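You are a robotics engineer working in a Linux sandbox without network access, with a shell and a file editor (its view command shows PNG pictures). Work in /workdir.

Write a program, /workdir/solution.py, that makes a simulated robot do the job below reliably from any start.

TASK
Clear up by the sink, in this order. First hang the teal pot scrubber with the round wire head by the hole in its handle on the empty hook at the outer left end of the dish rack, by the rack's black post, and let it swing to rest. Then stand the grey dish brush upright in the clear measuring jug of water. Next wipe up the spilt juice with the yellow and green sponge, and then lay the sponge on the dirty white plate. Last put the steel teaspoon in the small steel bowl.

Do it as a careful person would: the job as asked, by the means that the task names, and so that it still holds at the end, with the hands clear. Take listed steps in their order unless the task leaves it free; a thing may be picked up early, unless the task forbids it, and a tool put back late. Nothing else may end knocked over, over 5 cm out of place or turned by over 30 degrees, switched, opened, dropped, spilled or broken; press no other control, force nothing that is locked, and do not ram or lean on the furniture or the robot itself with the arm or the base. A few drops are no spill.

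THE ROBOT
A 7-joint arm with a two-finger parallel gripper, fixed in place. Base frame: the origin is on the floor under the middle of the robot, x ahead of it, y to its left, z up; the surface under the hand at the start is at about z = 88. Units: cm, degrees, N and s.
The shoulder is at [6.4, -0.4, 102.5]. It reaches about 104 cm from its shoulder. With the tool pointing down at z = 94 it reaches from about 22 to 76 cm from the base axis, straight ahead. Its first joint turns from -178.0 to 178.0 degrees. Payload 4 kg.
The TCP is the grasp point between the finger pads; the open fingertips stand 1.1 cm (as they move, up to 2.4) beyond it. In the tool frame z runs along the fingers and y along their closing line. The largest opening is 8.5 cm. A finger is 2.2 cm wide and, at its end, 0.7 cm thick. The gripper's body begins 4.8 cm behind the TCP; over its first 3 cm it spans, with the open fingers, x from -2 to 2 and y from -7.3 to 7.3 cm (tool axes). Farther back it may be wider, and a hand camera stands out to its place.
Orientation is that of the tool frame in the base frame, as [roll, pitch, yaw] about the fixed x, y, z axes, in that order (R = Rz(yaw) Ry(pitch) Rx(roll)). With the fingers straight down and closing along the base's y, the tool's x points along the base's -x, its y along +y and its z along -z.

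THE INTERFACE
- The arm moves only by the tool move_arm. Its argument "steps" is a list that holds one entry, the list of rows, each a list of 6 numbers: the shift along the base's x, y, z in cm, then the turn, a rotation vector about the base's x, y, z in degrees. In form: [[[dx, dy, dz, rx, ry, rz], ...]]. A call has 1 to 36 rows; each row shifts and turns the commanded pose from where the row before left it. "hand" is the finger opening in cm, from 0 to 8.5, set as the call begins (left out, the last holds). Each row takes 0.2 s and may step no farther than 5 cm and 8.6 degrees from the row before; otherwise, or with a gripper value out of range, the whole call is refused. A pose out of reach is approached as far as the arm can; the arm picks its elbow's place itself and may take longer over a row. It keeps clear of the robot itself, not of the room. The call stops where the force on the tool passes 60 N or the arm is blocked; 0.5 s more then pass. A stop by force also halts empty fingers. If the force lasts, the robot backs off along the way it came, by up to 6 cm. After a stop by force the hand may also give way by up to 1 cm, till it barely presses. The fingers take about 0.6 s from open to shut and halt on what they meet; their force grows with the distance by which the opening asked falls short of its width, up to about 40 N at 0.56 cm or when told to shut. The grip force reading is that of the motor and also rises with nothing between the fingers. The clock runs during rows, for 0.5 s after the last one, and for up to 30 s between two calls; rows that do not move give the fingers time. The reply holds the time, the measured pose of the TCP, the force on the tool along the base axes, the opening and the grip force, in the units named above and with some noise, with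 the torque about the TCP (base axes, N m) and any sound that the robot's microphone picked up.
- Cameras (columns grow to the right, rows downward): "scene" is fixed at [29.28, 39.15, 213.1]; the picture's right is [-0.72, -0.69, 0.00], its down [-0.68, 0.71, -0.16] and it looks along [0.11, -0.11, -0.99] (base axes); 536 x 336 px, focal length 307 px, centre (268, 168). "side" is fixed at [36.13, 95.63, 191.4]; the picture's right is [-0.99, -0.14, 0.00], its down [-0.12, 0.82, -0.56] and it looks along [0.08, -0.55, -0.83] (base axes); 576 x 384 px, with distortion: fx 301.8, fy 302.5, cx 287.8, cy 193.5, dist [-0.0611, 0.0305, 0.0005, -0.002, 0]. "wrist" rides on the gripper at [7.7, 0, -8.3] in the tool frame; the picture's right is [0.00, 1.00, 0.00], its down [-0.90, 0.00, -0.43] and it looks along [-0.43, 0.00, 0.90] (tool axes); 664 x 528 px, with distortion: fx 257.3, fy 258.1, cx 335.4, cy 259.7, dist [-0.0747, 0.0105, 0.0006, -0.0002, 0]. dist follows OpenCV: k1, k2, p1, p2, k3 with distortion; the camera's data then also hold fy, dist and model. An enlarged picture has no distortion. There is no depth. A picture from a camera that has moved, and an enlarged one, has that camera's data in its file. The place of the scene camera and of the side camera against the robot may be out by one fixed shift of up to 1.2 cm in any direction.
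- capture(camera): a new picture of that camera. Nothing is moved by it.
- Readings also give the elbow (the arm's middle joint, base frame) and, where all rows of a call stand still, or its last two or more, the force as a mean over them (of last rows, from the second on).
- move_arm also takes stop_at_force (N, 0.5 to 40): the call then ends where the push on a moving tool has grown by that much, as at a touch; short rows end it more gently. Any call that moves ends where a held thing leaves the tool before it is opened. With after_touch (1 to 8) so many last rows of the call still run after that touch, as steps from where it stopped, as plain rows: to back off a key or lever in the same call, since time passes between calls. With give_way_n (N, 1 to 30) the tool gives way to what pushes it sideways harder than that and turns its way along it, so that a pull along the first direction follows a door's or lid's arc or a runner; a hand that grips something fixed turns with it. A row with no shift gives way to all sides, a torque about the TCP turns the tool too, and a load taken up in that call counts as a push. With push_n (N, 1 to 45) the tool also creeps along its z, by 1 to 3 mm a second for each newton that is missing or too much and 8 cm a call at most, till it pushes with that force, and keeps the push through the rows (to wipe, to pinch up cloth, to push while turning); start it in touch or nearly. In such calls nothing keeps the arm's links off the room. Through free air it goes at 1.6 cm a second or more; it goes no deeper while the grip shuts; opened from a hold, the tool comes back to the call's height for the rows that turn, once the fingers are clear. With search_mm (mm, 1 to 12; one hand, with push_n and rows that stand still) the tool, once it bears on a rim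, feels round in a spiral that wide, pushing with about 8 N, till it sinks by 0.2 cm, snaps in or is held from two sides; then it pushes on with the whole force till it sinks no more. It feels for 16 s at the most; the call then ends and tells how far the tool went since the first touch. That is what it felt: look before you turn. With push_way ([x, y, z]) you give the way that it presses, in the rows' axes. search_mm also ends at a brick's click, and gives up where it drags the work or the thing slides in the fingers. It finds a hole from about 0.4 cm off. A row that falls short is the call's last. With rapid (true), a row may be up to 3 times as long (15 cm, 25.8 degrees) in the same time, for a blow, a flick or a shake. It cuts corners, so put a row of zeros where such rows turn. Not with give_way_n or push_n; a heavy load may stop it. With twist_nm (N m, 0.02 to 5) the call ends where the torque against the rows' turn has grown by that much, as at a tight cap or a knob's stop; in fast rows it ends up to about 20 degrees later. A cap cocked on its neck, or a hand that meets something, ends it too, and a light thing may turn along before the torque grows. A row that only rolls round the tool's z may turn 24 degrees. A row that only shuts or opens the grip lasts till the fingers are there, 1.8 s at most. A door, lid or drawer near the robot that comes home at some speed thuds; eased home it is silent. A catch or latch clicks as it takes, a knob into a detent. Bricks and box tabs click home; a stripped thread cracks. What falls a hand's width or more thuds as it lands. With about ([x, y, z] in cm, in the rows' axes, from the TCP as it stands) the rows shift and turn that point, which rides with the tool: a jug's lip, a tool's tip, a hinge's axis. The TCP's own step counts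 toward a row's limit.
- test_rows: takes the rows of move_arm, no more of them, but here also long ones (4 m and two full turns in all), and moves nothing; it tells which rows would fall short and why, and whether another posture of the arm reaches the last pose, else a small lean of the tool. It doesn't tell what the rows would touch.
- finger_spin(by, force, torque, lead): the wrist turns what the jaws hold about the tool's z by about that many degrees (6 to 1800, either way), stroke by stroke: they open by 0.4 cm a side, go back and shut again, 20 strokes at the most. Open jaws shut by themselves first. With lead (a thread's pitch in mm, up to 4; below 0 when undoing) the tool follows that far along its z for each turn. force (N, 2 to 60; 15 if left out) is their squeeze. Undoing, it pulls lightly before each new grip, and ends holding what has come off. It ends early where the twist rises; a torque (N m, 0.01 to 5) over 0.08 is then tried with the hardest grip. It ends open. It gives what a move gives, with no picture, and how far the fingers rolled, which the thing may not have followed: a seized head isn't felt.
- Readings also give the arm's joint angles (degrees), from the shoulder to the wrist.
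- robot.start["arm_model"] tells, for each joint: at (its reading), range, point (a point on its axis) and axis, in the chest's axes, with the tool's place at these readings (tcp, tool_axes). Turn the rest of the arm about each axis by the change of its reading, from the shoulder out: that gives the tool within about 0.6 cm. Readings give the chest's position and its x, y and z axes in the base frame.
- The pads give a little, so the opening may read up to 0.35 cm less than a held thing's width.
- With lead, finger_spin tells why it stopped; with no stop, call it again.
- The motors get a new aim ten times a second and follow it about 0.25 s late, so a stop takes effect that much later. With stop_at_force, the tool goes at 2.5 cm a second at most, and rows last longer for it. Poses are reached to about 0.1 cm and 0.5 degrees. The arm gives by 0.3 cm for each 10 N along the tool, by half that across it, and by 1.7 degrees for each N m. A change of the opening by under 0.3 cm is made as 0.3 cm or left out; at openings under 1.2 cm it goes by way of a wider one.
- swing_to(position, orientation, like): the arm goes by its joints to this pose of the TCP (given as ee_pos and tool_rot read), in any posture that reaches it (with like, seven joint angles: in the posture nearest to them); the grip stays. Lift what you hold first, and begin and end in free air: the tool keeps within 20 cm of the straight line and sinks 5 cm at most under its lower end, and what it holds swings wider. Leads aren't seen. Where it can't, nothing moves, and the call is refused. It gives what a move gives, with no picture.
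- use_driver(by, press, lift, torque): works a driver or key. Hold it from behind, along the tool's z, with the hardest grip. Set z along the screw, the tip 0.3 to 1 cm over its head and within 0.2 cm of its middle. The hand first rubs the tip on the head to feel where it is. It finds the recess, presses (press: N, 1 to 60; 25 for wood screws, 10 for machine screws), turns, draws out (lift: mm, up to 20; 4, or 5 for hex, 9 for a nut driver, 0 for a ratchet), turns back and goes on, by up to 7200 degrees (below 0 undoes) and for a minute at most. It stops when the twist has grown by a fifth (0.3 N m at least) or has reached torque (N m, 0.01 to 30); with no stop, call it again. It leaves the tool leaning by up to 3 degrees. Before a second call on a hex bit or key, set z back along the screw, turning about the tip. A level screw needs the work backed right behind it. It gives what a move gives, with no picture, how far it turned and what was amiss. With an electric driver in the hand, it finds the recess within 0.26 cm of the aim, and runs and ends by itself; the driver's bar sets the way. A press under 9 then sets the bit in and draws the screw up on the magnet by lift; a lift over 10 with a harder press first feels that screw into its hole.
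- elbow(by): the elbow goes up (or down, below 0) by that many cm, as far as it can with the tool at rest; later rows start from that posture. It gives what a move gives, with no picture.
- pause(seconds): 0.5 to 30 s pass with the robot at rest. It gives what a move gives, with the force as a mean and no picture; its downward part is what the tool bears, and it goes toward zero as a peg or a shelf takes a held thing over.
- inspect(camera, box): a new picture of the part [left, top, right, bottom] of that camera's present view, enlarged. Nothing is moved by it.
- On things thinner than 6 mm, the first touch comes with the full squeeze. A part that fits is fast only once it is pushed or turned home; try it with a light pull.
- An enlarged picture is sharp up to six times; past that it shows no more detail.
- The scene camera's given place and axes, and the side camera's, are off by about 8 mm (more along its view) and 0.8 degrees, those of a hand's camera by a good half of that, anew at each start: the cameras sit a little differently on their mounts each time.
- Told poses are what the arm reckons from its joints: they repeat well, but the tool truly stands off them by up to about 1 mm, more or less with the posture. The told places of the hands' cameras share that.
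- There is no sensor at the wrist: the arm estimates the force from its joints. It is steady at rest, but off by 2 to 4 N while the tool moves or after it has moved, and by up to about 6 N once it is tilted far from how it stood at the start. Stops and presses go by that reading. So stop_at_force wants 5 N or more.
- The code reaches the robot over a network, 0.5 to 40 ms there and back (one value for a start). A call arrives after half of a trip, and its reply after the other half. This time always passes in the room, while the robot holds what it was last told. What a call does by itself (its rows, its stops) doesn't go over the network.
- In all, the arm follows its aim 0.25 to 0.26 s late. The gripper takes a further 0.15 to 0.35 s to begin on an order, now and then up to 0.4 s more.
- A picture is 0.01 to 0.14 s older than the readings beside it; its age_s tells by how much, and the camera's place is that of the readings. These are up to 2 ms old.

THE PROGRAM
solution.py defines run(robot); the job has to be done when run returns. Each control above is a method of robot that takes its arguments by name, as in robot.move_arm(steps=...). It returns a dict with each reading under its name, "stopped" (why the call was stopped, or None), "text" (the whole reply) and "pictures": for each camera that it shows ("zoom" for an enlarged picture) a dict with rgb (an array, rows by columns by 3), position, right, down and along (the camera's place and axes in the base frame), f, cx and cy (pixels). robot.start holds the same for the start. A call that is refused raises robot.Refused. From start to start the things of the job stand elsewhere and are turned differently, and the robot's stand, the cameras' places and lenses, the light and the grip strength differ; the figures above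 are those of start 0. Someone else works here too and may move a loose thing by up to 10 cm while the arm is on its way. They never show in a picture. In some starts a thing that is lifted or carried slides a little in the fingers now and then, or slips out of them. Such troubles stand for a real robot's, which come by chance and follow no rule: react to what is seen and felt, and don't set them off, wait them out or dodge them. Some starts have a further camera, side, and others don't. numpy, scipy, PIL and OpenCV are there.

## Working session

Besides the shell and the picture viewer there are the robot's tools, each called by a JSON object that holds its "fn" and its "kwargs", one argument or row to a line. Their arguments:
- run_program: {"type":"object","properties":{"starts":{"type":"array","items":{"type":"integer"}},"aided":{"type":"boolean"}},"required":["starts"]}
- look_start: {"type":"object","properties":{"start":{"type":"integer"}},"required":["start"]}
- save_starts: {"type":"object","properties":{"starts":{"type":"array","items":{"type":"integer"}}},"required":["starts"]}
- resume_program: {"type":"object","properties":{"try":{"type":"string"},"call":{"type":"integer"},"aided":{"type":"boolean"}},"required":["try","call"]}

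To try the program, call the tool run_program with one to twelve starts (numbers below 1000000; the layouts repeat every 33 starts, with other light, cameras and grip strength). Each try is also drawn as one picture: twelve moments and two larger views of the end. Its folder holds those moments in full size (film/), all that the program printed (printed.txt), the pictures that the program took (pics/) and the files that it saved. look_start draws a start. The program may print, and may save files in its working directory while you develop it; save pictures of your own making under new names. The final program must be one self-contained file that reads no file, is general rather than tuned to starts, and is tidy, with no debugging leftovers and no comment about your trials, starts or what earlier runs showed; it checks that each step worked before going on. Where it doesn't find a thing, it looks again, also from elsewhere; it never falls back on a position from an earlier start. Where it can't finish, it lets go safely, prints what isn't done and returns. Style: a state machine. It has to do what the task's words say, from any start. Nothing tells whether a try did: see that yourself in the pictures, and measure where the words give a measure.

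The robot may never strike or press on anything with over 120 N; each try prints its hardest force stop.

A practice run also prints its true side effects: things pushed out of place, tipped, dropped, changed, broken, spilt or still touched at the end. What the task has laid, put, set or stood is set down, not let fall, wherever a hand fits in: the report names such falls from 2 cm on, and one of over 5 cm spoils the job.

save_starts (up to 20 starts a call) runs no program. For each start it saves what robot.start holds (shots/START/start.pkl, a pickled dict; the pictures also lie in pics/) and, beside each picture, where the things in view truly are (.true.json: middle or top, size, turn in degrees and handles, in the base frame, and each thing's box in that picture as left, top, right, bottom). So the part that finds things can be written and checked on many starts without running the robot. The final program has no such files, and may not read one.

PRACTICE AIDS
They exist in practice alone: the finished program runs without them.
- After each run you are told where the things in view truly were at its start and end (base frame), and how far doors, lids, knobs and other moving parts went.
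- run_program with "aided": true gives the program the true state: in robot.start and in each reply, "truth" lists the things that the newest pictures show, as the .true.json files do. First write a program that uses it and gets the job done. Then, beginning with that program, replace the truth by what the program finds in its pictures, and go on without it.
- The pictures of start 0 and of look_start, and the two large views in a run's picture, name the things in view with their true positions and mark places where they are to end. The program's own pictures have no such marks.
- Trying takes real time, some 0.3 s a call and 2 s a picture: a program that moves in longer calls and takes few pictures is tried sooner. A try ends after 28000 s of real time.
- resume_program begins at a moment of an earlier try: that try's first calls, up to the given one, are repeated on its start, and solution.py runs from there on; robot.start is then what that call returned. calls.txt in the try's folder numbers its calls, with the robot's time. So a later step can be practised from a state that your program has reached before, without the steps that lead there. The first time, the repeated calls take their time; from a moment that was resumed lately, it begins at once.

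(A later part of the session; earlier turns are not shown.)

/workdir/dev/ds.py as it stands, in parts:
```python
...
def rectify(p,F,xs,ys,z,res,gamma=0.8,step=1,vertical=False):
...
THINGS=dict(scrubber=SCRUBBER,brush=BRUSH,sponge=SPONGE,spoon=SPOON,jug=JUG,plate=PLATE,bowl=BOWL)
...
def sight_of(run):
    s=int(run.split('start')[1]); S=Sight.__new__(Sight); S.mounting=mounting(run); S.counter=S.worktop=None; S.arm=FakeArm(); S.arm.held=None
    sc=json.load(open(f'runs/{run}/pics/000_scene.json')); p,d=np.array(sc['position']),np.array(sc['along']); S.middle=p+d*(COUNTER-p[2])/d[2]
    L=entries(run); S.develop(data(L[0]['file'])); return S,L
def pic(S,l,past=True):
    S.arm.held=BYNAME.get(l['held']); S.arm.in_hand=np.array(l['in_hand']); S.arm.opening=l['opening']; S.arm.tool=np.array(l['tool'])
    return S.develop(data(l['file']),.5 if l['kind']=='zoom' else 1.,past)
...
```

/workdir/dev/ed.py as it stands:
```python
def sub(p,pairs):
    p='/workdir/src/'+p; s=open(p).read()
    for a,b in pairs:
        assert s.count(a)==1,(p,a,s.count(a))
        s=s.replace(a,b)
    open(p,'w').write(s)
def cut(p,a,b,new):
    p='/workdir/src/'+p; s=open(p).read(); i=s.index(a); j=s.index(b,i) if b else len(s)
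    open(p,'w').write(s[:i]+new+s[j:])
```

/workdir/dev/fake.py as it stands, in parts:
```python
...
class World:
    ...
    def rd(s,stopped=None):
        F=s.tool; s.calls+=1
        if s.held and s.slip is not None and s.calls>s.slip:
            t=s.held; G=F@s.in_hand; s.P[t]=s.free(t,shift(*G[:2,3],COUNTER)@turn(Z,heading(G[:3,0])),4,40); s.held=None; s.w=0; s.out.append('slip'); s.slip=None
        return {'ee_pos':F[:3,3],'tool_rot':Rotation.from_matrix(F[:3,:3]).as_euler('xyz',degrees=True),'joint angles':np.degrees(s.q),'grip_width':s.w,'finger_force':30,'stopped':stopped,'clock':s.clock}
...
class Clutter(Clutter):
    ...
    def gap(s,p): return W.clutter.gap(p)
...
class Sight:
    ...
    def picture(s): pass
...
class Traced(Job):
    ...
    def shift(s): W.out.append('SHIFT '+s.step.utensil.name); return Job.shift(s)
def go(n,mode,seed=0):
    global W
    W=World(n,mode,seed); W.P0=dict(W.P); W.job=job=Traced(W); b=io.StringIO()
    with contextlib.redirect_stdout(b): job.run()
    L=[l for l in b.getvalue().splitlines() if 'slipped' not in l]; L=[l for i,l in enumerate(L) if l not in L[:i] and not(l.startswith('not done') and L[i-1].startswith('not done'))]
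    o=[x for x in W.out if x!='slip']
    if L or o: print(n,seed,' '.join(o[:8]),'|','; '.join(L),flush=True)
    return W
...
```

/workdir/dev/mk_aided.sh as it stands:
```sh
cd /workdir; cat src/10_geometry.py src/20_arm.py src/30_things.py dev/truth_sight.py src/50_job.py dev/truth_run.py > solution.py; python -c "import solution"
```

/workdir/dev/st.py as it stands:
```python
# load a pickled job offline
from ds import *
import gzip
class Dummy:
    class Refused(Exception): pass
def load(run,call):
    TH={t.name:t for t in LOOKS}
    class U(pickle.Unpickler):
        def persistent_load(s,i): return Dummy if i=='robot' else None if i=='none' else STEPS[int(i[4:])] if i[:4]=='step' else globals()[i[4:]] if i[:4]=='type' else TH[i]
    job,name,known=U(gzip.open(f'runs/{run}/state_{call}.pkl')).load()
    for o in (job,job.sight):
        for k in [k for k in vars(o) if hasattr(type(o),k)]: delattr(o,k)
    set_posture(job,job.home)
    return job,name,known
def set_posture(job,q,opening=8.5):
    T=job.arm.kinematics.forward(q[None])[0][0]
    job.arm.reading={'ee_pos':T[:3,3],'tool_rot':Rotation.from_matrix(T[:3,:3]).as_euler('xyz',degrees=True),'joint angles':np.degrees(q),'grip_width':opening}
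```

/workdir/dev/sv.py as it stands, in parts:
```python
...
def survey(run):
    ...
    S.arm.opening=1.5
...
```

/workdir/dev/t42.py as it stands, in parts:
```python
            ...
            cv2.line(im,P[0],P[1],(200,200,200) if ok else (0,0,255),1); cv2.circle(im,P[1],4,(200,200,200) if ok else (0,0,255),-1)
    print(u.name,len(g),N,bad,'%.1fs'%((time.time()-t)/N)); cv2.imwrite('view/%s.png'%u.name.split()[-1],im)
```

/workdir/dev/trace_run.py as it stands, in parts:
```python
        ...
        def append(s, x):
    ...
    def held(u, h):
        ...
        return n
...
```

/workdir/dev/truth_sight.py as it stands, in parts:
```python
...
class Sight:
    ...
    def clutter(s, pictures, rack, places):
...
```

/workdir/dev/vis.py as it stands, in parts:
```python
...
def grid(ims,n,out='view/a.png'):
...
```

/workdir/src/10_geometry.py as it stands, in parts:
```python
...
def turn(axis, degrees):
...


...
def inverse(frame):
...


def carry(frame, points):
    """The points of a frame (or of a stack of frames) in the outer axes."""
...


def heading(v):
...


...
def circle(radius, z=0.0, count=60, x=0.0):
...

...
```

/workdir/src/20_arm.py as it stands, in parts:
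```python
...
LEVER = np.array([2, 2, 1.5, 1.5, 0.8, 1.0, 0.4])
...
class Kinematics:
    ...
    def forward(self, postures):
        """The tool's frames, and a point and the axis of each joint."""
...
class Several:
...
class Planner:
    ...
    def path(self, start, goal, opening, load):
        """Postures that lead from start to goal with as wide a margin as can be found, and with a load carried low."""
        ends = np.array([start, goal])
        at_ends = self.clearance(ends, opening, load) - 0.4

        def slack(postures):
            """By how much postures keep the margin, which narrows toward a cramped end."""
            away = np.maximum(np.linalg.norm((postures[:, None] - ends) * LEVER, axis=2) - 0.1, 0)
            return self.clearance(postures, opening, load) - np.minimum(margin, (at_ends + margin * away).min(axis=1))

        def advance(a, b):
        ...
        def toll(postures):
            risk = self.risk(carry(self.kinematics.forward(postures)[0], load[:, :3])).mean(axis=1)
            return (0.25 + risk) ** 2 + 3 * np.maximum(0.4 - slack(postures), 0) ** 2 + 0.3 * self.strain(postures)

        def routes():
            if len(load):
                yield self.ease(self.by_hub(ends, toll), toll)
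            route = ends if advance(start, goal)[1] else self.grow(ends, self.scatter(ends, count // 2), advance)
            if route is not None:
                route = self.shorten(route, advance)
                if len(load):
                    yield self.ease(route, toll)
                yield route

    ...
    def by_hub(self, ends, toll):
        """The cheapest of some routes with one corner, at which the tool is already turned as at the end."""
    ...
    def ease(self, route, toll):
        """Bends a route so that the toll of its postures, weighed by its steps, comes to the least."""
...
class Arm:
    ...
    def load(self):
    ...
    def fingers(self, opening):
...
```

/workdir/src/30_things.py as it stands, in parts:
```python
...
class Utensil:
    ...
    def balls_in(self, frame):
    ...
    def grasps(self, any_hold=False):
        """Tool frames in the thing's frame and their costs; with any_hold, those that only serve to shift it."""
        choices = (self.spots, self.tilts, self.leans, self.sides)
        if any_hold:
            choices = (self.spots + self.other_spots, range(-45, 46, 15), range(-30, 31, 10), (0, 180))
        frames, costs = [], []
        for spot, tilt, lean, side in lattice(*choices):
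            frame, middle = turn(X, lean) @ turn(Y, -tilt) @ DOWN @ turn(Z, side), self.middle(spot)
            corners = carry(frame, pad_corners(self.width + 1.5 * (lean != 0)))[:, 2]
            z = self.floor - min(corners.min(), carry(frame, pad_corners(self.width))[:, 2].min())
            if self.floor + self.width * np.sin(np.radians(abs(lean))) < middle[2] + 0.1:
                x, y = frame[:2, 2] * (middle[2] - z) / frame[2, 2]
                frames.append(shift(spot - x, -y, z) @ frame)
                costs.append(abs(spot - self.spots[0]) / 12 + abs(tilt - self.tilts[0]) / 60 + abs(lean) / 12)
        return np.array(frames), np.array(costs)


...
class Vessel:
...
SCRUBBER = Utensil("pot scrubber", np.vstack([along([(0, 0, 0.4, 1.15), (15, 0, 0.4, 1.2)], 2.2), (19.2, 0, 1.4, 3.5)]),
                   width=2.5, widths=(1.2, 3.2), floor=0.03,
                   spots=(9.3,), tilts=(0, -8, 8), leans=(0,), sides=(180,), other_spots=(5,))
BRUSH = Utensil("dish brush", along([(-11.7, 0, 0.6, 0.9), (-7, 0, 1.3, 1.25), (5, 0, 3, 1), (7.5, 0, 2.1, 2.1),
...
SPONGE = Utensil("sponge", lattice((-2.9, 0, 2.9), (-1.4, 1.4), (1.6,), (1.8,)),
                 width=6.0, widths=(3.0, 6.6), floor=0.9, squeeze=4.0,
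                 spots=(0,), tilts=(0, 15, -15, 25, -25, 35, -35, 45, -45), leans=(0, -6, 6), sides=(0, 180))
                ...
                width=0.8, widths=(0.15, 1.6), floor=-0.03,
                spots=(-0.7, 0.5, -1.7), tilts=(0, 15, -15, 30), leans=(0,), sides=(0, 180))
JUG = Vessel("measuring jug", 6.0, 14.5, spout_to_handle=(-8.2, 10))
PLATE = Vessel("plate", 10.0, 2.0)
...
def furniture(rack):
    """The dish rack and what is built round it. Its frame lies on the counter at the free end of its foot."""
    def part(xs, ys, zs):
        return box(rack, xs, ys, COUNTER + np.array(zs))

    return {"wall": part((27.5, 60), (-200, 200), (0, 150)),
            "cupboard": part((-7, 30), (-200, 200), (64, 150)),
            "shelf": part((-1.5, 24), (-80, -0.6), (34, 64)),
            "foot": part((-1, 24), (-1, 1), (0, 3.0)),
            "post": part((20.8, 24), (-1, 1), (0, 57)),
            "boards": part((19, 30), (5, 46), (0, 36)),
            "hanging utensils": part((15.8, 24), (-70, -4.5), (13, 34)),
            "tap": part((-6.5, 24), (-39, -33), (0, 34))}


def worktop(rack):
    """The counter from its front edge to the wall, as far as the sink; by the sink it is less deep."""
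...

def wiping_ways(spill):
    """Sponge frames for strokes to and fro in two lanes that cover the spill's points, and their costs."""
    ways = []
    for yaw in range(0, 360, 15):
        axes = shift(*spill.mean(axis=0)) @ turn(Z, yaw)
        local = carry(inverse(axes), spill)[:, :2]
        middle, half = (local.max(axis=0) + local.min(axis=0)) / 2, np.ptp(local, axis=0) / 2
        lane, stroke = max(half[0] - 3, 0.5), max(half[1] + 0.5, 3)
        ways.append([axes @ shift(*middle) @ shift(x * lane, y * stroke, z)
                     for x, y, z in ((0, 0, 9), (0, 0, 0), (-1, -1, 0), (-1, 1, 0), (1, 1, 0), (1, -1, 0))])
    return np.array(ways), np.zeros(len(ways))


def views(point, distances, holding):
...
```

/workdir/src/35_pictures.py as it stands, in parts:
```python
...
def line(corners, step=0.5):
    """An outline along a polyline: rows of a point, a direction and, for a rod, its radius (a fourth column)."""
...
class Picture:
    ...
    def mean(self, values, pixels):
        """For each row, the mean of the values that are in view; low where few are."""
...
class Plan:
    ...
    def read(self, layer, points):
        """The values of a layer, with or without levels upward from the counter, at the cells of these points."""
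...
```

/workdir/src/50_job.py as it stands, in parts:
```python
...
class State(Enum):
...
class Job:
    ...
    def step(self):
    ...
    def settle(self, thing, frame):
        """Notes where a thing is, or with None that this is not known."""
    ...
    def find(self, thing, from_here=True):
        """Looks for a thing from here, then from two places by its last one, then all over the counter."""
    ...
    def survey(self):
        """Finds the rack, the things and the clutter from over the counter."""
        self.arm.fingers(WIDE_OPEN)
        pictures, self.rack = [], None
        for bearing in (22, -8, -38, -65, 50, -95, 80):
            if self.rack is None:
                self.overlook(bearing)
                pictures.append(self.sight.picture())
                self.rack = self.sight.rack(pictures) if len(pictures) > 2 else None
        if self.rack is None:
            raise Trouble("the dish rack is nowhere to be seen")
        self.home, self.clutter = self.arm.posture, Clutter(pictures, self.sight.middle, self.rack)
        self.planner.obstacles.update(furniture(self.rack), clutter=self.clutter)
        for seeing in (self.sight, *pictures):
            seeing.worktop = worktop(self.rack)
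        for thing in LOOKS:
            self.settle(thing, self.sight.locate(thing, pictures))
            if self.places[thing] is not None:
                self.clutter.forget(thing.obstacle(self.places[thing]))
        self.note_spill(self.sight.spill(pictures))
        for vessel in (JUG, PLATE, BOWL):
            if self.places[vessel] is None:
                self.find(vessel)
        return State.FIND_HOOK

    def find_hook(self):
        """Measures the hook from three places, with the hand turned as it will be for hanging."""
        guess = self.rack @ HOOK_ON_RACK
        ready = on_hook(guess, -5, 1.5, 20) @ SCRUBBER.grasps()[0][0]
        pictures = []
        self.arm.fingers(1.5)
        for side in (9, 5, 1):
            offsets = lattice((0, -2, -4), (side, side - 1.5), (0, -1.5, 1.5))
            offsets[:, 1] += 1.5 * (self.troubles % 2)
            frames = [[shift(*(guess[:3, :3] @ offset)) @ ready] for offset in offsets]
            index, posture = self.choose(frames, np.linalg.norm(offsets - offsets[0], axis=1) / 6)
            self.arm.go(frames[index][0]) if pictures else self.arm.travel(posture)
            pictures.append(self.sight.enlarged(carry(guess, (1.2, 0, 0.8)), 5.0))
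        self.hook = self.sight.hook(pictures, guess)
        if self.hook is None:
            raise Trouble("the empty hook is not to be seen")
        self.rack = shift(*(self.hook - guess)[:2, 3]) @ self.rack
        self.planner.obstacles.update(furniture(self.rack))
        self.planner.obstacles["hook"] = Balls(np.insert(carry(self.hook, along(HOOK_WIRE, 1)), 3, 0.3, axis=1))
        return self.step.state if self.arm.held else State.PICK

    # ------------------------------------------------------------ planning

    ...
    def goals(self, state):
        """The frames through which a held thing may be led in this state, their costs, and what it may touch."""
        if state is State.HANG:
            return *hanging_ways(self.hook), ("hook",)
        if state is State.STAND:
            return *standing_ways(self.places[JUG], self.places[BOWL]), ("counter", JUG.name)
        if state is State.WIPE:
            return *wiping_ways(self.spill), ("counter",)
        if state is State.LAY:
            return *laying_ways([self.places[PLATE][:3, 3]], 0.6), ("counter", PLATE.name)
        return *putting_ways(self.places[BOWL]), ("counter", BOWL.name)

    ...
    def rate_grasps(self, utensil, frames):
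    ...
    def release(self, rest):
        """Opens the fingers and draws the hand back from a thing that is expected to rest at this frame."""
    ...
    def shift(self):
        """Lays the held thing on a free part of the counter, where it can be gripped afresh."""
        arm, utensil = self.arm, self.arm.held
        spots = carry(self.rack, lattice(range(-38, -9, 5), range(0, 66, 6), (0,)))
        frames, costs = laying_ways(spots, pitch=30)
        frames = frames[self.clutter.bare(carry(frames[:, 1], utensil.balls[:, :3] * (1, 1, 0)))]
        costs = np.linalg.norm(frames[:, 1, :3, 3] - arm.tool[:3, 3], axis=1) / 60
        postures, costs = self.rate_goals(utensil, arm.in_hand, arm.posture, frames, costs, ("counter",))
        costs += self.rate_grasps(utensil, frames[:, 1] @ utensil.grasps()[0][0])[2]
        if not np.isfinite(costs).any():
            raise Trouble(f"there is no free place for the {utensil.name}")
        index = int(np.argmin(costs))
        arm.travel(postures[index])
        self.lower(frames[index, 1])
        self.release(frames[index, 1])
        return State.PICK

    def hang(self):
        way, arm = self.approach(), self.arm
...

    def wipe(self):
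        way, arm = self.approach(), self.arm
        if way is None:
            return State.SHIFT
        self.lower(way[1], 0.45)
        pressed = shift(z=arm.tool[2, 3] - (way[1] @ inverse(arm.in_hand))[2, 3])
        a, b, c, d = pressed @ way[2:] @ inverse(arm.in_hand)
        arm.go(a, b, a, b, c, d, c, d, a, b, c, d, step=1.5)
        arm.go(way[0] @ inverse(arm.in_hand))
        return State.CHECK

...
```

View /workdir/view/a.png

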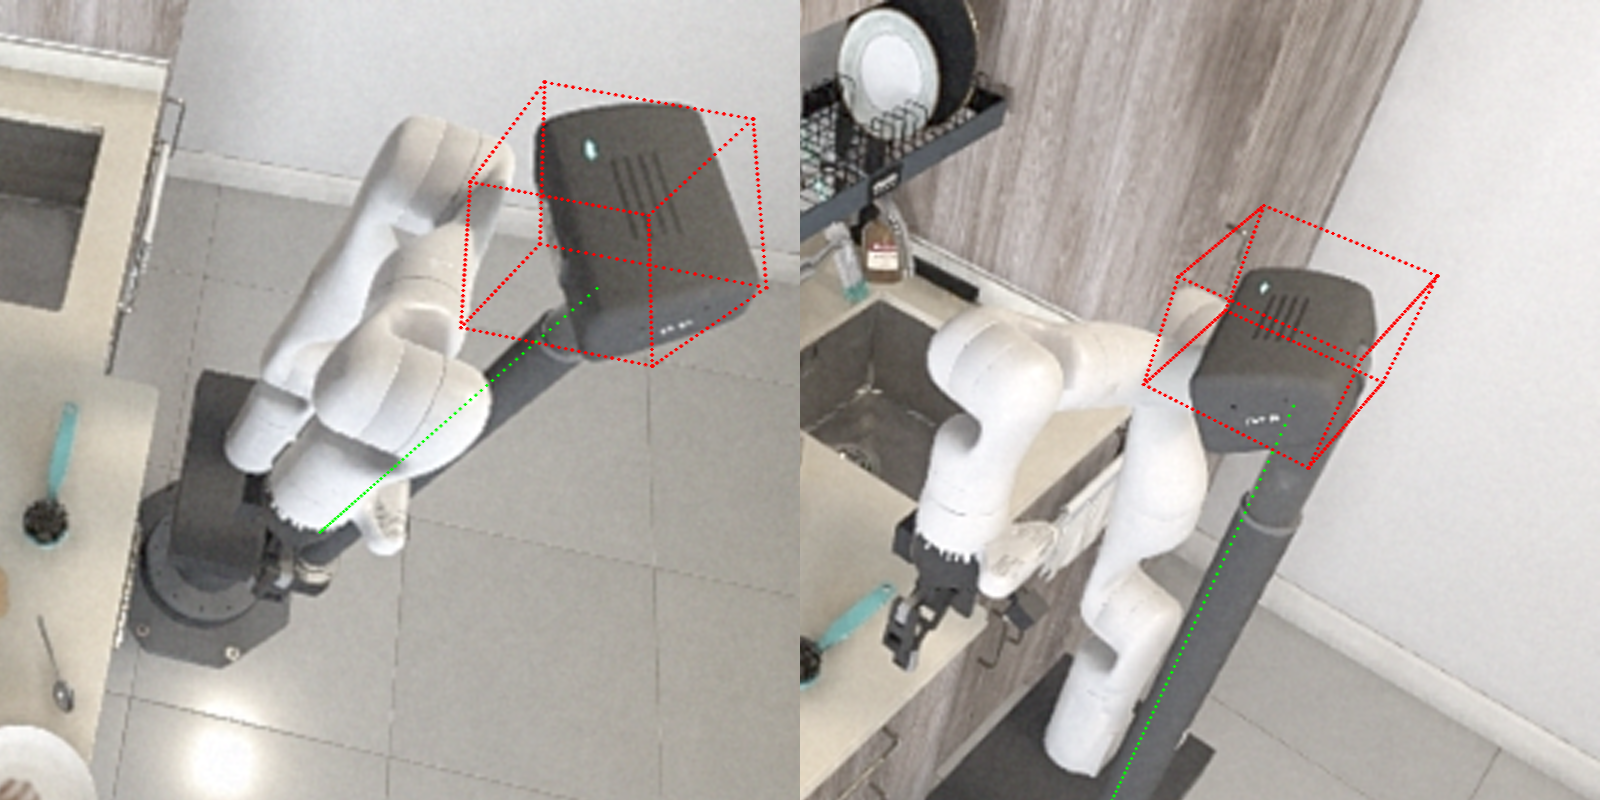

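```bash
cd /workdir/dev; python - <<'EOF'
from ed import *
sub('30_things.py',[("""            "cupboard": part((-7, 30), (-200, 200), (64, 150)),
""","""            "cupboard": part((-7, 30), (-200, 200), (64, 150)),
            "tall cupboard": part((-200, 30), (-200, -64), (-COUNTER, 150)),
"""),("""            "boards": part((19, 30), (5, 46), (0, 36)),
""","""            "boards": part((19, 30), (5, 46), (0, 36)),
            "bottle and kettle": part((12, 30), (35, 200), (0, 29)),
"""),
("""def wiping_ways(spill):
    \"\"\"Sponge frames for strokes to and fro in two lanes that cover the spill's points, and their costs.\"\"\"
""","""def wiping_ways(spill, plate):
    \"\"\"Sponge frames for strokes to and fro in two lanes that cover the spill's points; nearness to the plate costs.\"\"\"
"""),
("""(1, 1, 0), (1, -1, 0))])
    return np.array(ways), np.zeros(len(ways))
""","""(1, 1, 0), (1, -1, 0))])
    reach = np.linalg.norm(carry(np.array(ways), SPONGE.balls[:, :3]) - plate[:3, 3], axis=-1).min(axis=(1, 2))
    return np.array(ways), np.maximum(PLATE.radius + 5 - reach, 0) ** 2 / 6
""")])
sub('50_job.py',[("""return *wiping_ways(self.spill), ("counter",)""","""return *wiping_ways(self.spill, self.places[PLATE]), ("counter", PLATE.name)"""),
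("""    def wipe(self):
        way, arm""","""    def wipe(self):
        self.find(PLATE, from_here=False)
        way, arm"""),
("""        if self.hook is None:
            return State.FIND_HOOK
""","""        if self.hook is None:
            return State.FIND_HOOK if self.troubles % 3 else State.SURVEY
"""),
("""        return self.step.state if self.arm.held else State.PICK

    # ------------------------------------------------------------ planning""","""        return State.PICK

    # ------------------------------------------------------------ planning"""),
("""        self.release(frames[index, 1])
        return State.PICK
""","""        self.release(frames[index, 1])
        return State.FIND_HOOK if utensil is SCRUBBER else State.PICK
"""),
("""        self.arm.fingers(1.5)
        for side""","""        self.planner.obstacles.pop("hook", None)
        self.arm.fingers(1.5)
        for side"""),
("""        for thing in LOOKS:
            self.settle(thing, self.sight.locate""","""        for thing in LOOKS:
            self.settle(thing, self.sight.locate"""),
])
sub('20_arm.py',[("""        \"\"\"Postures that lead from start to goal with as wide a margin as can be found, and with a load carried low.\"\"\"
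""","""        \"\"\"Postures from start to goal with as wide a margin as can be found: an empty hand goes high, a load low.\"\"\"
"""),
("""            risk = self.risk(carry(self.kinematics.forward(postures)[0], load[:, :3])).mean(axis=1)
""","""            tools = self.kinematics.forward(postures)[0]
            risk = (self.risk(carry(tools, load[:, :3])).mean(axis=1) if len(load)
                    else np.maximum(COUNTER + 25 - tools[:, 2, 3], 0) / 30)
"""),
("""            if len(load):
                yield self.ease(self.by_hub(ends, toll), toll)
""","""            if np.linalg.norm((goal - start) * LEVER) < 1.1:
                yield ends
            yield self.ease(self.by_hub(ends, toll), toll)
"""),
("""                if len(load):
                    yield self.ease(route, toll)
""","""                yield self.ease(route, toll)
""")])
EOF
sed -n 1,200p fake.py | head -120
```

```text
# kinematic stand-in for the robot: checks planning and the state machine offline.  fake.py mode starts...
import sys,pickle,time,glob,io,contextlib,os; sys.path[:0]=['/workdir','/workdir/dev']
from room import things,frame as roomframe
from ds import *
class World:
    class Refused(Exception): pass
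    def __init__(s,n,mode,seed):
        s.start=pickle.load(open(f'/workdir/shots/{n}/start.pkl','rb')); s.k=Kinematics(s.start); s.g=g=np.random.default_rng([n,seed]); s.mode=mode
        s.q=np.radians(s.start['joint angles']); s.w=8.5; s.clock=0; T=things(n); s.calls=0; s.rack=true_frame(T,'rack'); s.out=[]
        s.P={t:true_frame(T,t.name) for t in THINGS.values()}
        if s.P[JUG] is None: s.P[JUG]=s.rack@shift(g.uniform(-19,-7),g.uniform(-5,5))@turn(Z,g.uniform(0,360))
        s.P[BEAKER]=s.rack@shift(-5.5,22.4); r=s.rack
        s.clutter=Several([box(r,(-1.5,6),(10,24),(COUNTER,103.5)),box(r,(8.5,25),(13,26),(COUNTER,108.5)),Block(r@shift(9.5,33.3),(0,0),6,COUNTER,97.5),Block(r@shift(7.5,50.3),(0,0),6,COUNTER,101.5),Block(r@shift(7.2,61.8),(0,0),5,COUNTER,97.5)])
        s.held=None; s.slip=None
        for t in THINGS.values():
            if t.name.split()[-1] in mode: s.P[t]=s.free(t,s.P[t],10,30)
    def on_counter(s,pts):
        x,y,_=np.moveaxis(carry(inverse(s.rack),pts),-1,0); return (x>-43)&(y>-8)&(x<20)&(y<75)
    def free(s,t,F,reach,yaw):
        for _ in range(500):
            a=s.g.uniform(0,6.3); m=LOOKS[t][0].middle*(1,1,0); G=shift(*(reach*s.g.uniform(.1,1)**.5*np.array([np.cos(a),np.sin(a)])))@F@pose(m)@turn(Z,s.g.uniform(-yaw,yaw))@pose(-m)
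            B=t.balls_in(G) if isinstance(t,Utensil) else np.insert(carry(G,circle(t.radius,1,16)),3,.5,axis=1)
            obs=[u.obstacle(f) for u,f in s.P.items() if u is not t]+[s.clutter,*furniture(s.rack).values()]
            if s.on_counter(B[:,:3]).all() and all((o.gap(B[:,:3])-B[:,3]).min()>0 for o in obs): return G
            reach+=0.02
        return F
    tool=property(lambda s:s.k.forward(s.q[None])[0][0])
    def rd(s,stopped=None):
        F=s.tool; s.calls+=1
        if s.held and s.slip is not None and s.calls>s.slip:
            t=s.held; G=F@s.in_hand; s.P[t]=s.free(t,shift(*G[:2,3],COUNTER)@turn(Z,heading(G[:3,0])),4,40); s.held=None; s.w=0; s.out.append('slip'); s.slip=None
        return {'ee_pos':F[:3,3],'tool_rot':Rotation.from_matrix(F[:3,:3]).as_euler('xyz',degrees=True),'joint angles':np.degrees(s.q),'grip_width':s.w,'finger_force':30,'stopped':stopped,'clock':s.clock}
    def pause(s,seconds): s.clock+=seconds; return s.rd()
    def move_arm(s,steps,hand=None,stop_at_force=None):
        u=s.job.step.utensil if s.job.left else None
        if hand is not None:
            if u and hand==u.squeeze and not s.held:
                s.held=u; s.in_hand=inverse(s.tool)@s.P[u]; s.w=u.width if u.squeeze==0 else u.squeeze+.15
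                s.slip=s.calls+s.g.integers(2,5) if 'slip' in s.mode and s.g.random()<.4 else None
            else:
                s.w=hand
                if s.held: s.P[s.held]=s.tool@s.in_hand; s.held=None
        F=s.tool
        for r in steps[0]:
            assert np.linalg.norm(r[:3])<=5 and np.linalg.norm(r[3:])<=8.6
            F=pose(F[:3,3]+r[:3],Rotation.from_rotvec(r[3:],degrees=True).as_matrix()@F[:3,:3]); q,ok=s.k.track(F[None],s.q[None]); s.q=q[0]; s.clock+=.2
            if not ok[0] and s.out[-1:]!=['short']: s.out.append('short')
        s.clock+=.5
        return s.rd('as much as was asked' if stop_at_force==5 else None)
    def swing_to(s,position,orientation,like):
        s.clock+=0.6+0.05*np.abs(np.array(like)-np.degrees(s.q)).max(); s.q=np.radians(like); return s.rd()
class Clutter(Clutter):
    def __init__(s,p,middle,rack): s.plan=Plan([],middle,70,1.); x,y,_=np.moveaxis(carry(inverse(rack),s.plan.points),-1,0); s.top=(x>-43)&(y>-8)
    def forget(s,o): pass
    def gap(s,p): return W.clutter.gap(p)
    def bare(s,p):
        obs=[u.obstacle(f) for u,f in W.P0.items()]+[W.clutter]
        return np.all(W.on_counter(p)&(np.min([o.gap(p) for o in obs],axis=0)>1),axis=1)
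class Sight:
    def __init__(s,robot,arm):
        sc=robot.start['pictures']['scene']; p,d=np.array(sc['position']),np.array(sc['along']); s.middle=p+d*(COUNTER-p[2])/d[2]
    def picture(s): pass
    def enlarged(s,*a): pass
    def rack(s,p): return W.rack
    def locate(s,t,p=None): return W.P[t]
    search=locate
    def gone(s,*a): return False
    def spill(s,p): return carry(W.rack@shift(-27,30.8),circle(4.2))
    def traces(s,p): return None
    def hook(s,p,g): return W.rack@HOOK_ON_RACK
    def hold(s,u,h): return h
    def hanging(s,h): return on_hook(h,1.3,-1.25,0)
    def resting(s,u,v,p): return W.P[u] if np.linalg.norm((W.P[u]-p)[:2,3])<12 else None
import vis; vis.Sight=Sight; vis.Clutter=Clutter
class Traced(Job):
    def rate_goals(s,u,h,near,*a):
        p,c=Job.rate_goals(s,u,h,near,*a)
        if s.arm.held and os.environ.get('V'): W.out.append('%s %.1f(%d)'%(s.step.state.name,c.min(),np.isfinite(c).sum()))
        return p,c
    def shift(s): W.out.append('SHIFT '+s.step.utensil.name); return Job.shift(s)
def go(n,mode,seed=0):
    global W
    W=World(n,mode,seed); W.P0=dict(W.P); W.job=job=Traced(W); b=io.StringIO()
    with contextlib.redirect_stdout(b): job.run()
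    L=[l for l in b.getvalue().splitlines() if 'slipped' not in l]; L=[l for i,l in enumerate(L) if l not in L[:i] and not(l.startswith('not done') and L[i-1].startswith('not done'))]
    o=[x for x in W.out if x!='slip']
    if L or o: print(n,seed,' '.join(o[:8]),'|','; '.join(L),flush=True)
    return W
if __name__=='__main__':
    mode,seed=sys.argv[1],int(sys.argv[2])
    for n in eval(sys.argv[3]): go(n,mode,seed)
```

```bash
cd /workdir/dev; python - <<'EOF'
s=open('fake.py').read()
s=s.replace("    def picture(s): pass","    def picture(s): return type('P',(),{})()")
s=s.replace("    if L or o: print(","    if os.environ.get('T'): o.append('clock %.0f calls %d'%(W.clock,W.calls))\n    if L or o: print(")
open('fake.py','w').write(s)
EOF
export OMP_NUM_THREADS=1 OPENBLAS_NUM_THREADS=1; time (T=1 python fake.py none 0 "range(0,33,2)" > /tmp/a & T=1 python fake.py none 0 "range(1,33,2)" > /tmp/b; wait); cat /tmp/a /tmp/b
```

```text
0 0 clock 218 calls 126 | 
2 0 clock 221 calls 124 | 
4 0 SHIFT dish brush clock 245 calls 144 | 
6 0 SHIFT dish brush clock 261 calls 148 | 
8 0 clock 209 calls 119 | 
10 0 clock 232 calls 129 | 
12 0 clock 227 calls 132 | 
14 0 clock 223 calls 123 | 
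16 0 clock 213 calls 123 | 
18 0 clock 205 calls 120 | 
20 0 clock 212 calls 125 | 
22 0 clock 212 calls 124 | 
24 0 clock 245 calls 140 | 
26 0 SHIFT dish brush clock 241 calls 141 | 
28 0 clock 235 calls 132 | 
30 0 clock 225 calls 130 | 
32 0 clock 209 calls 122 | 
1 0 SHIFT dish brush clock 248 calls 140 | 
3 0 clock 209 calls 121 | 
5 0 clock 211 calls 120 | 
7 0 clock 207 calls 123 | 
9 0 clock 220 calls 127 | 
11 0 clock 225 calls 128 | 
13 0 clock 225 calls 130 | 
15 0 clock 219 calls 125 | 
17 0 clock 207 calls 118 | 
19 0 clock 226 calls 126 | 
21 0 SHIFT dish brush clock 264 calls 150 | 
23 0 clock 228 calls 131 | 
25 0 clock 220 calls 126 | 
27 0 clock 219 calls 122 | 
29 0 clock 225 calls 133 | 
31 0 clock 223 calls 126 | 
real	3m52.787s
user	7m31.779s
sys	0m1.145s
```

```bash
cd /workdir; for r in runs/0{18,25,26,27,28,30,33,34}_*; do [ -f $r/printed.txt ] && grep -h "^[a-z_]*: " $r/printed.txt; done | sed 's/; the commanded.*//' | sort | uniq -c | sort -rn; ls -d runs/0{18,25,26,27,28,30,33,34}_* | wc -l
```

```text
     14 hang: the hole missed the hook
     11 pick: the teaspoon cannot be gripped where it lies
     10 pick: the fingers missed the teaspoon
     10 pick: the dish brush slipped out of the fingers
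      9 pick: the pot scrubber is no longer where it was
      8 pick: the pot scrubber slipped out of the fingers
      8 check: still to do: stand the dish brush in the jug
      6 pick: the dish brush cannot be gripped where it lies
      5 put: the teaspoon slipped out of the fingers
      3 survey: the arm was stopped: the arm was blocked (arm near the robot's body)
      2 pick: the teaspoon slipped out of the fingers
      2 pick: the teaspoon is no longer where it was
      1 survey: the arm was stopped: stopped in row 3: the arm was blocked (arm near the robot's body)
      1 stand: the dish brush slipped out of the fingers
      1 shift: the dish brush slipped out of the fingers
      1 pick: the teaspoon is nowhere to be seen
      1 pick: the dish brush is no longer where it was
      1 pick: the arm was stopped: the arm was blocked (hand on something outside)
      1 pick: the arm fell short of its goal
      1 lay: the plate is no longer where it was
      1 hang: the pot scrubber slipped out of the fingers
54
```

```bash
cd /workdir/dev; cat > t48.py <<'EOF'
from st import *
ims=[]
for run in sys.argv[1:]:
    cs=sorted(int(f.split('_')[-1][:-4]) for f in glob.glob(f'runs/{run}/state_*.pkl')); job,name,_=load(run,cs[0])
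    S,L=sight_of(run); R=job.rack; res=.16
    im=rectify(pic(S,L[1]),R,(-50,30),(-25,75),0,res,step=10)
    x=np.arange(-50,30,res); y=np.arange(75,-25,-res); XX,YY=np.meshgrid(x,y)
    for z,col in((1,(0,0,255)),(8,(0,200,255)),(15,(255,0,0))):
        g=job.clutter.gap(carry(R,np.dstack([XX,YY,XX*0+z])))
        cs_,_=cv2.findContours((g<0).astype(np.uint8),cv2.RETR_LIST,cv2.CHAIN_APPROX_NONE); cv2.drawContours(im,cs_,-1,col,1)
    ims.append(im)
grid(ims,3)
EOF
python t48.py 034_start104 034_start107 030_start25
```

```text
Traceback (most recent call last):
  File "/workdir/dev/t48.py", line 4, in <module>
    cs=sorted(int(f.split('_')[-1][:-4]) for f in glob.glob(f'runs/{run}/state_*.pkl')); job,name,_=load(run,cs[0])
                                                                                                    ~~~~^^^^^^^^^^^
  File "/workdir/dev/st.py", line 13, in load
    set_posture(job,job.home)
    ~~~~~~~~~~~^^^^^^^^^^^^^^
  File "/workdir/dev/st.py", line 16, in set_posture
    T=job.arm.kinematics.forward(q[None])[0][0]
                                 ~^^^^^^
TypeError: 'NoneType' object is not subscriptable
```

View /workdir/view/a.png

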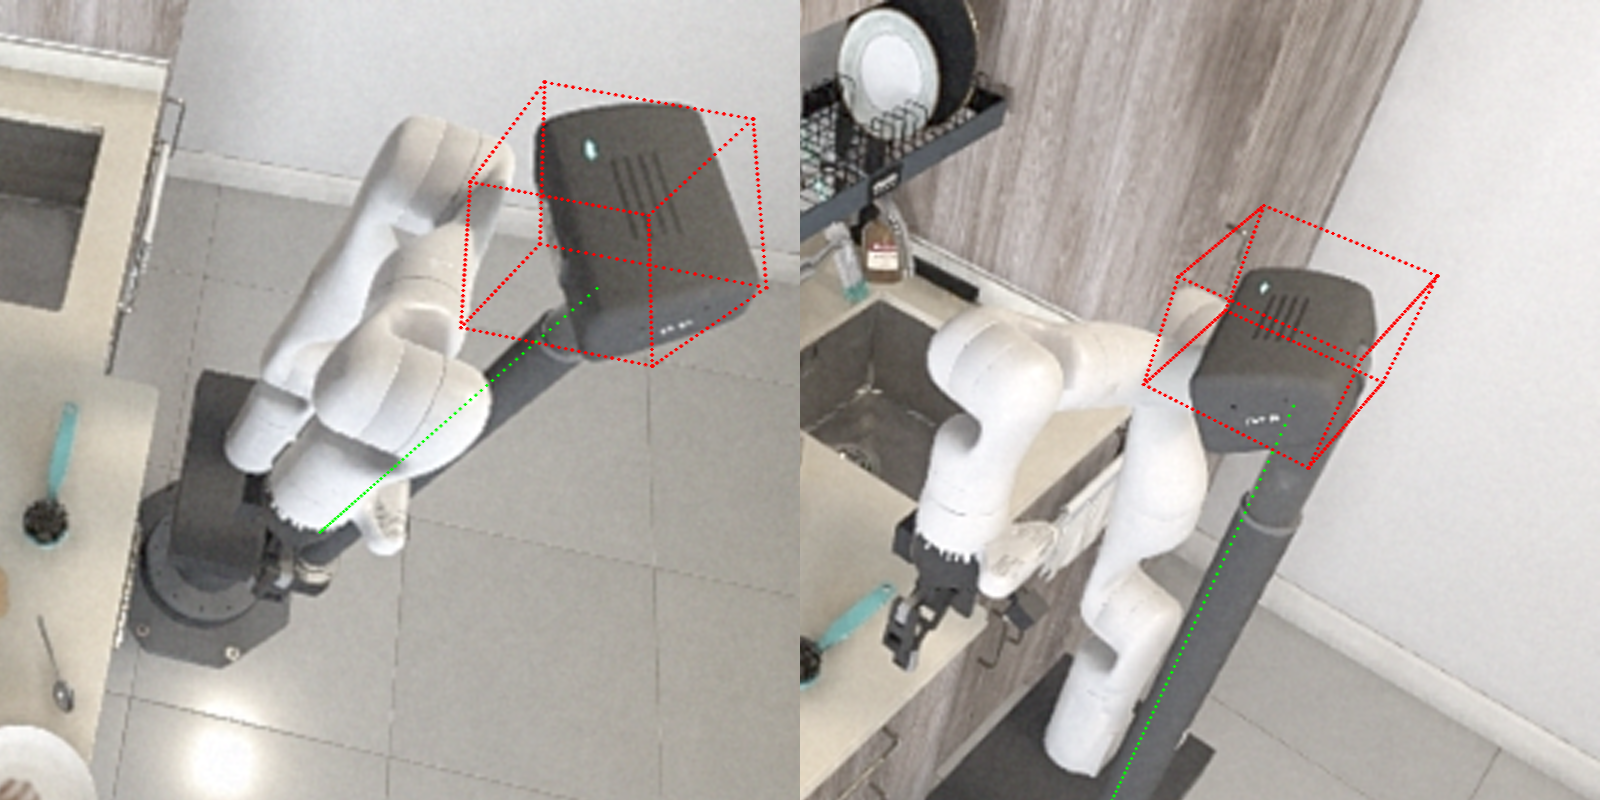

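```bash
cd /workdir/dev; sed -i 's/load(run,cs\[0\])/load(run,[c for c in cs if c>15][0])/' t48.py; python t48.py 034_start104 034_start107 030_start25 && echo ok
```

```text
ok
```

View /workdir/view/a.png

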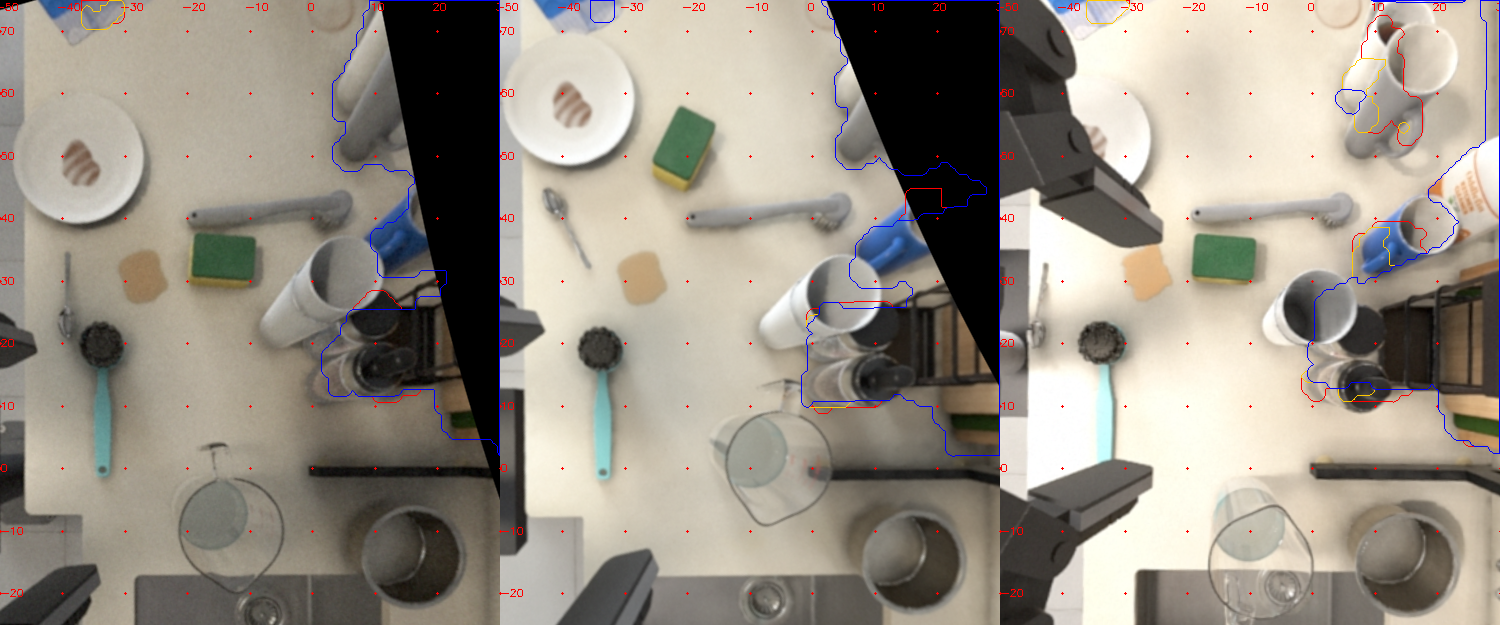

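```bash
cd /workdir/dev; cat > t49.py <<'EOF'
# record carry paths in the stand-in, then rate landings along them.  t49.py rec layouts | t49.py rate
from fake import *
import fake
if sys.argv[1]=='rec':
    for n in eval(sys.argv[2]):
        rec=[]; sw=World.swing_to
        def swing(s,position,orientation,like):
            if s.held and s.held is not SPONGE:
                Q=np.linspace(s.q,np.radians(like),int(np.abs(np.radians(like)-s.q).max()/.05)+2)[1:]
                rec.extend((s.held.name,T@s.in_hand,{t.name:f for t,f in s.P.items()}) for T in s.k.forward(Q)[0])
            return sw(s,position,orientation,like)
        World.swing_to=swing; go(n,'none'); World.swing_to=sw
        pickle.dump(rec,open(f'/tmp/rec{n}.pkl','wb'))
else:
    rng=np.random.default_rng(0); U=[THINGS[a] for a in sys.argv[2:]]
    for u in U:
        im=np.full((800,700,3),255,np.uint8); C={'ok':0,'off':0,'stuck':0,'on':0}
        for f in sorted(glob.glob('/tmp/rec*.pkl')):
            n=int(f[8:-4]); W=fake.W=World(n,'none',0); W.P0=dict(W.P); job=W.job=Traced(W); job.survey(); job.arm.reading=W.rd()
            rec=[r for r in pickle.load(open(f,'rb')) if r[0]==u.name]; R=W.rack; top=worktop(R)
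            for t in THINGS.values(): job.settle(t,rec[0][2][t.name] if t is not u else None)
            obs=Several([o for k,o in job.planner.obstacles.items() if k not in('counter','plate')]); g=u.grasps(True)[0]; m=u.balls[:,0].mean()
            for i in rng.integers(len(rec),size=16):
                G=rec[i][1]; c=carry(G,(m,0,0)); h=c[2]-COUNTER
                for k in range(60):
                    F=shift(*(c[:2]+rng.normal(0,1+h/7+k/10,2)),COUNTER)@turn(Z,heading(G[:3,0])+rng.normal(0,10+2*h+k))@shift(-m); b=u.balls_in(F)
                    if (obs.gap(b[:,:3])-b[:,3]*.8).min()>-.3: break
                kind='on' if k==59 else 'off' if top.gap(carry(F,(m,0,0)))>0 else 'ok' if np.isfinite(job.rate_grasps(u,F@g)[2]).any() else 'stuck'; C[kind]+=1
                P=carry(inverse(R)@F,u.balls[[0,-1],:3]); P=np.c_[(P[:,0]+55)*8,(75-P[:,1])*8].astype(int); col={'ok':(200,200,200),'off':(255,0,0),'stuck':(0,0,255),'on':(0,160,0)}[kind]
                cv2.line(im,P[0],P[1],col,1); cv2.circle(im,P[1],4,col,-1)
        for x in range(-50,31,10):
            for y in range(-20,71,10): cv2.putText(im,f'{x},{y}',((x+55)*8,(75-y)*8),0,.3,(0,0,0)); cv2.circle(im,((x+55)*8,(75-y)*8),1,(0,0,0))
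        print(u.name,len(g),C,flush=True); cv2.imwrite('view/%s.png'%u.name.split()[-1],im)
EOF
export OMP_NUM_THREADS=1 OPENBLAS_NUM_THREADS=1; python t49.py rec "range(0,33,4)" & python t49.py rec "range(3,33,4)"; wait; python t49.py rate scrubber & python t49.py rate brush spoon; wait; cd ..; python -c "
import cv2,numpy as np; cv2.imwrite('view/a.png',np.hstack([cv2.imread(f'view/{n}.png')[100:] for n in ('scrubber','brush','teaspoon')]))"
```

```text
4 0 SHIFT dish brush | 
pot scrubber 84 {'ok': 245, 'off': 0, 'stuck': 27, 'on': 0}
dish brush 462 {'ok': 271, 'off': 0, 'stuck': 1, 'on': 0}
teaspoon 294 {'ok': 228, 'off': 5, 'stuck': 39, 'on': 0}
```

View /workdir/view/a.png

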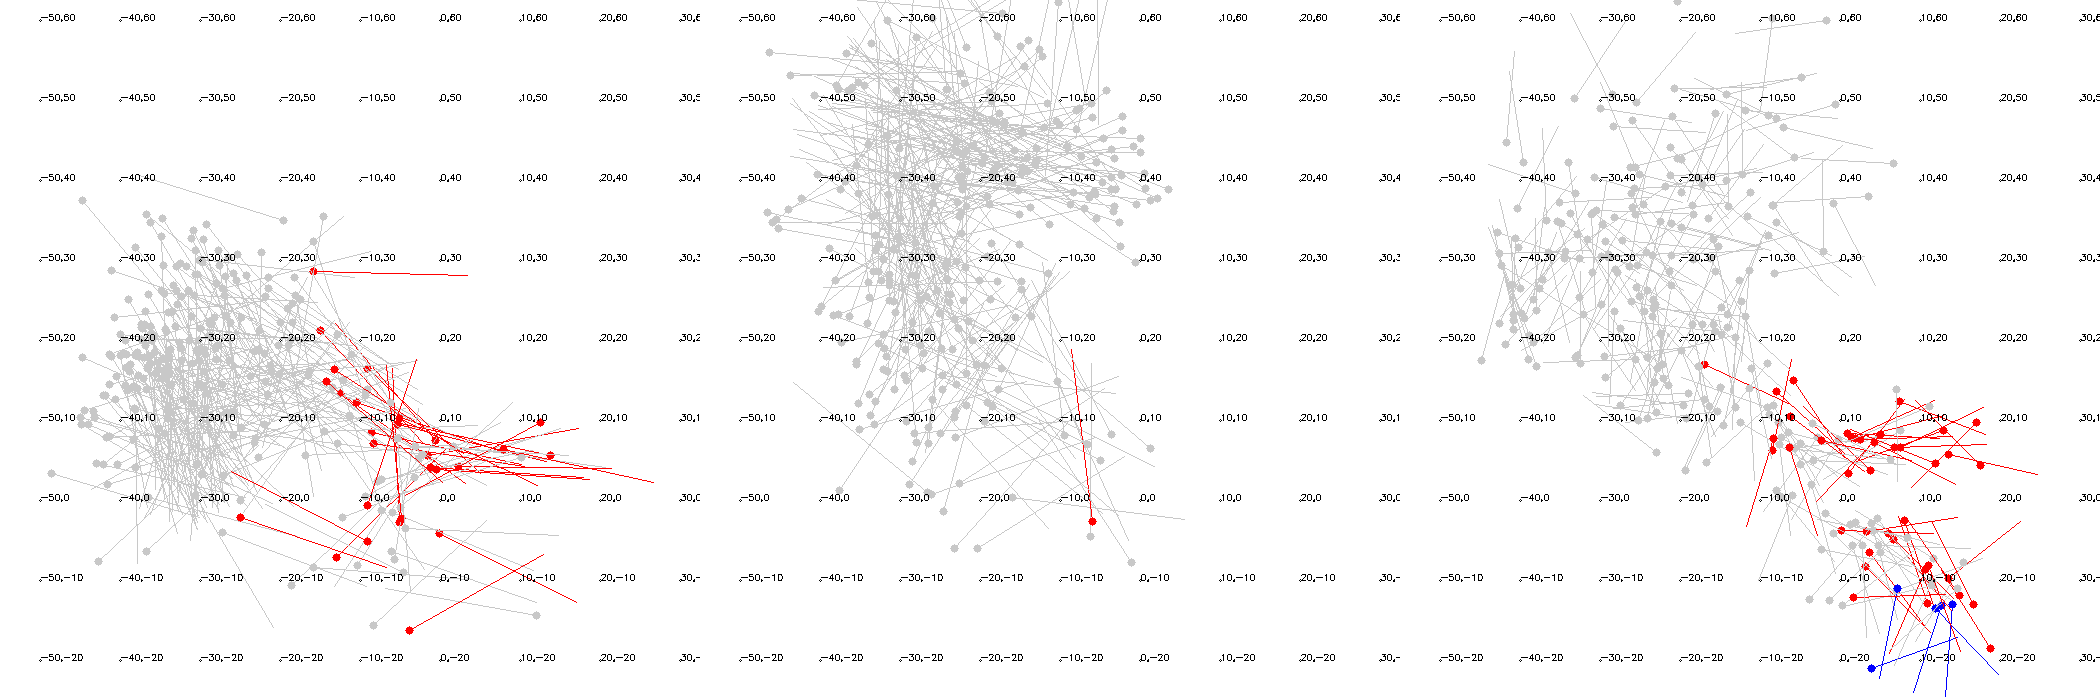

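```bash
cd /workdir/dev; python - <<'EOF'
from ed import *
sub('30_things.py',[("other_spots=(5,))","other_spots=(5, 1.5, 12, 14.5))"),("range(-45, 46, 15), range(-30, 31, 10)","range(-60, 61, 15), range(-30, 31, 10)"),
("leans=(0,), sides=(0, 180))\nJUG","leans=(0,), sides=(0, 180), other_spots=(-3, 1.7))\nJUG")])
EOF
export OMP_NUM_THREADS=1 OPENBLAS_NUM_THREADS=1; python t49.py rate scrubber & python t49.py rate spoon; wait; cd ..; python -c "
import cv2,numpy as np; cv2.imwrite('view/a.png',np.hstack([cv2.imread(f'view/{n}.png')[300:] for n in ('scrubber','teaspoon')]))"
```

```text
pot scrubber 270 {'ok': 265, 'off': 0, 'stuck': 7, 'on': 0}
teaspoon 630 {'ok': 235, 'off': 3, 'stuck': 34, 'on': 0}
```

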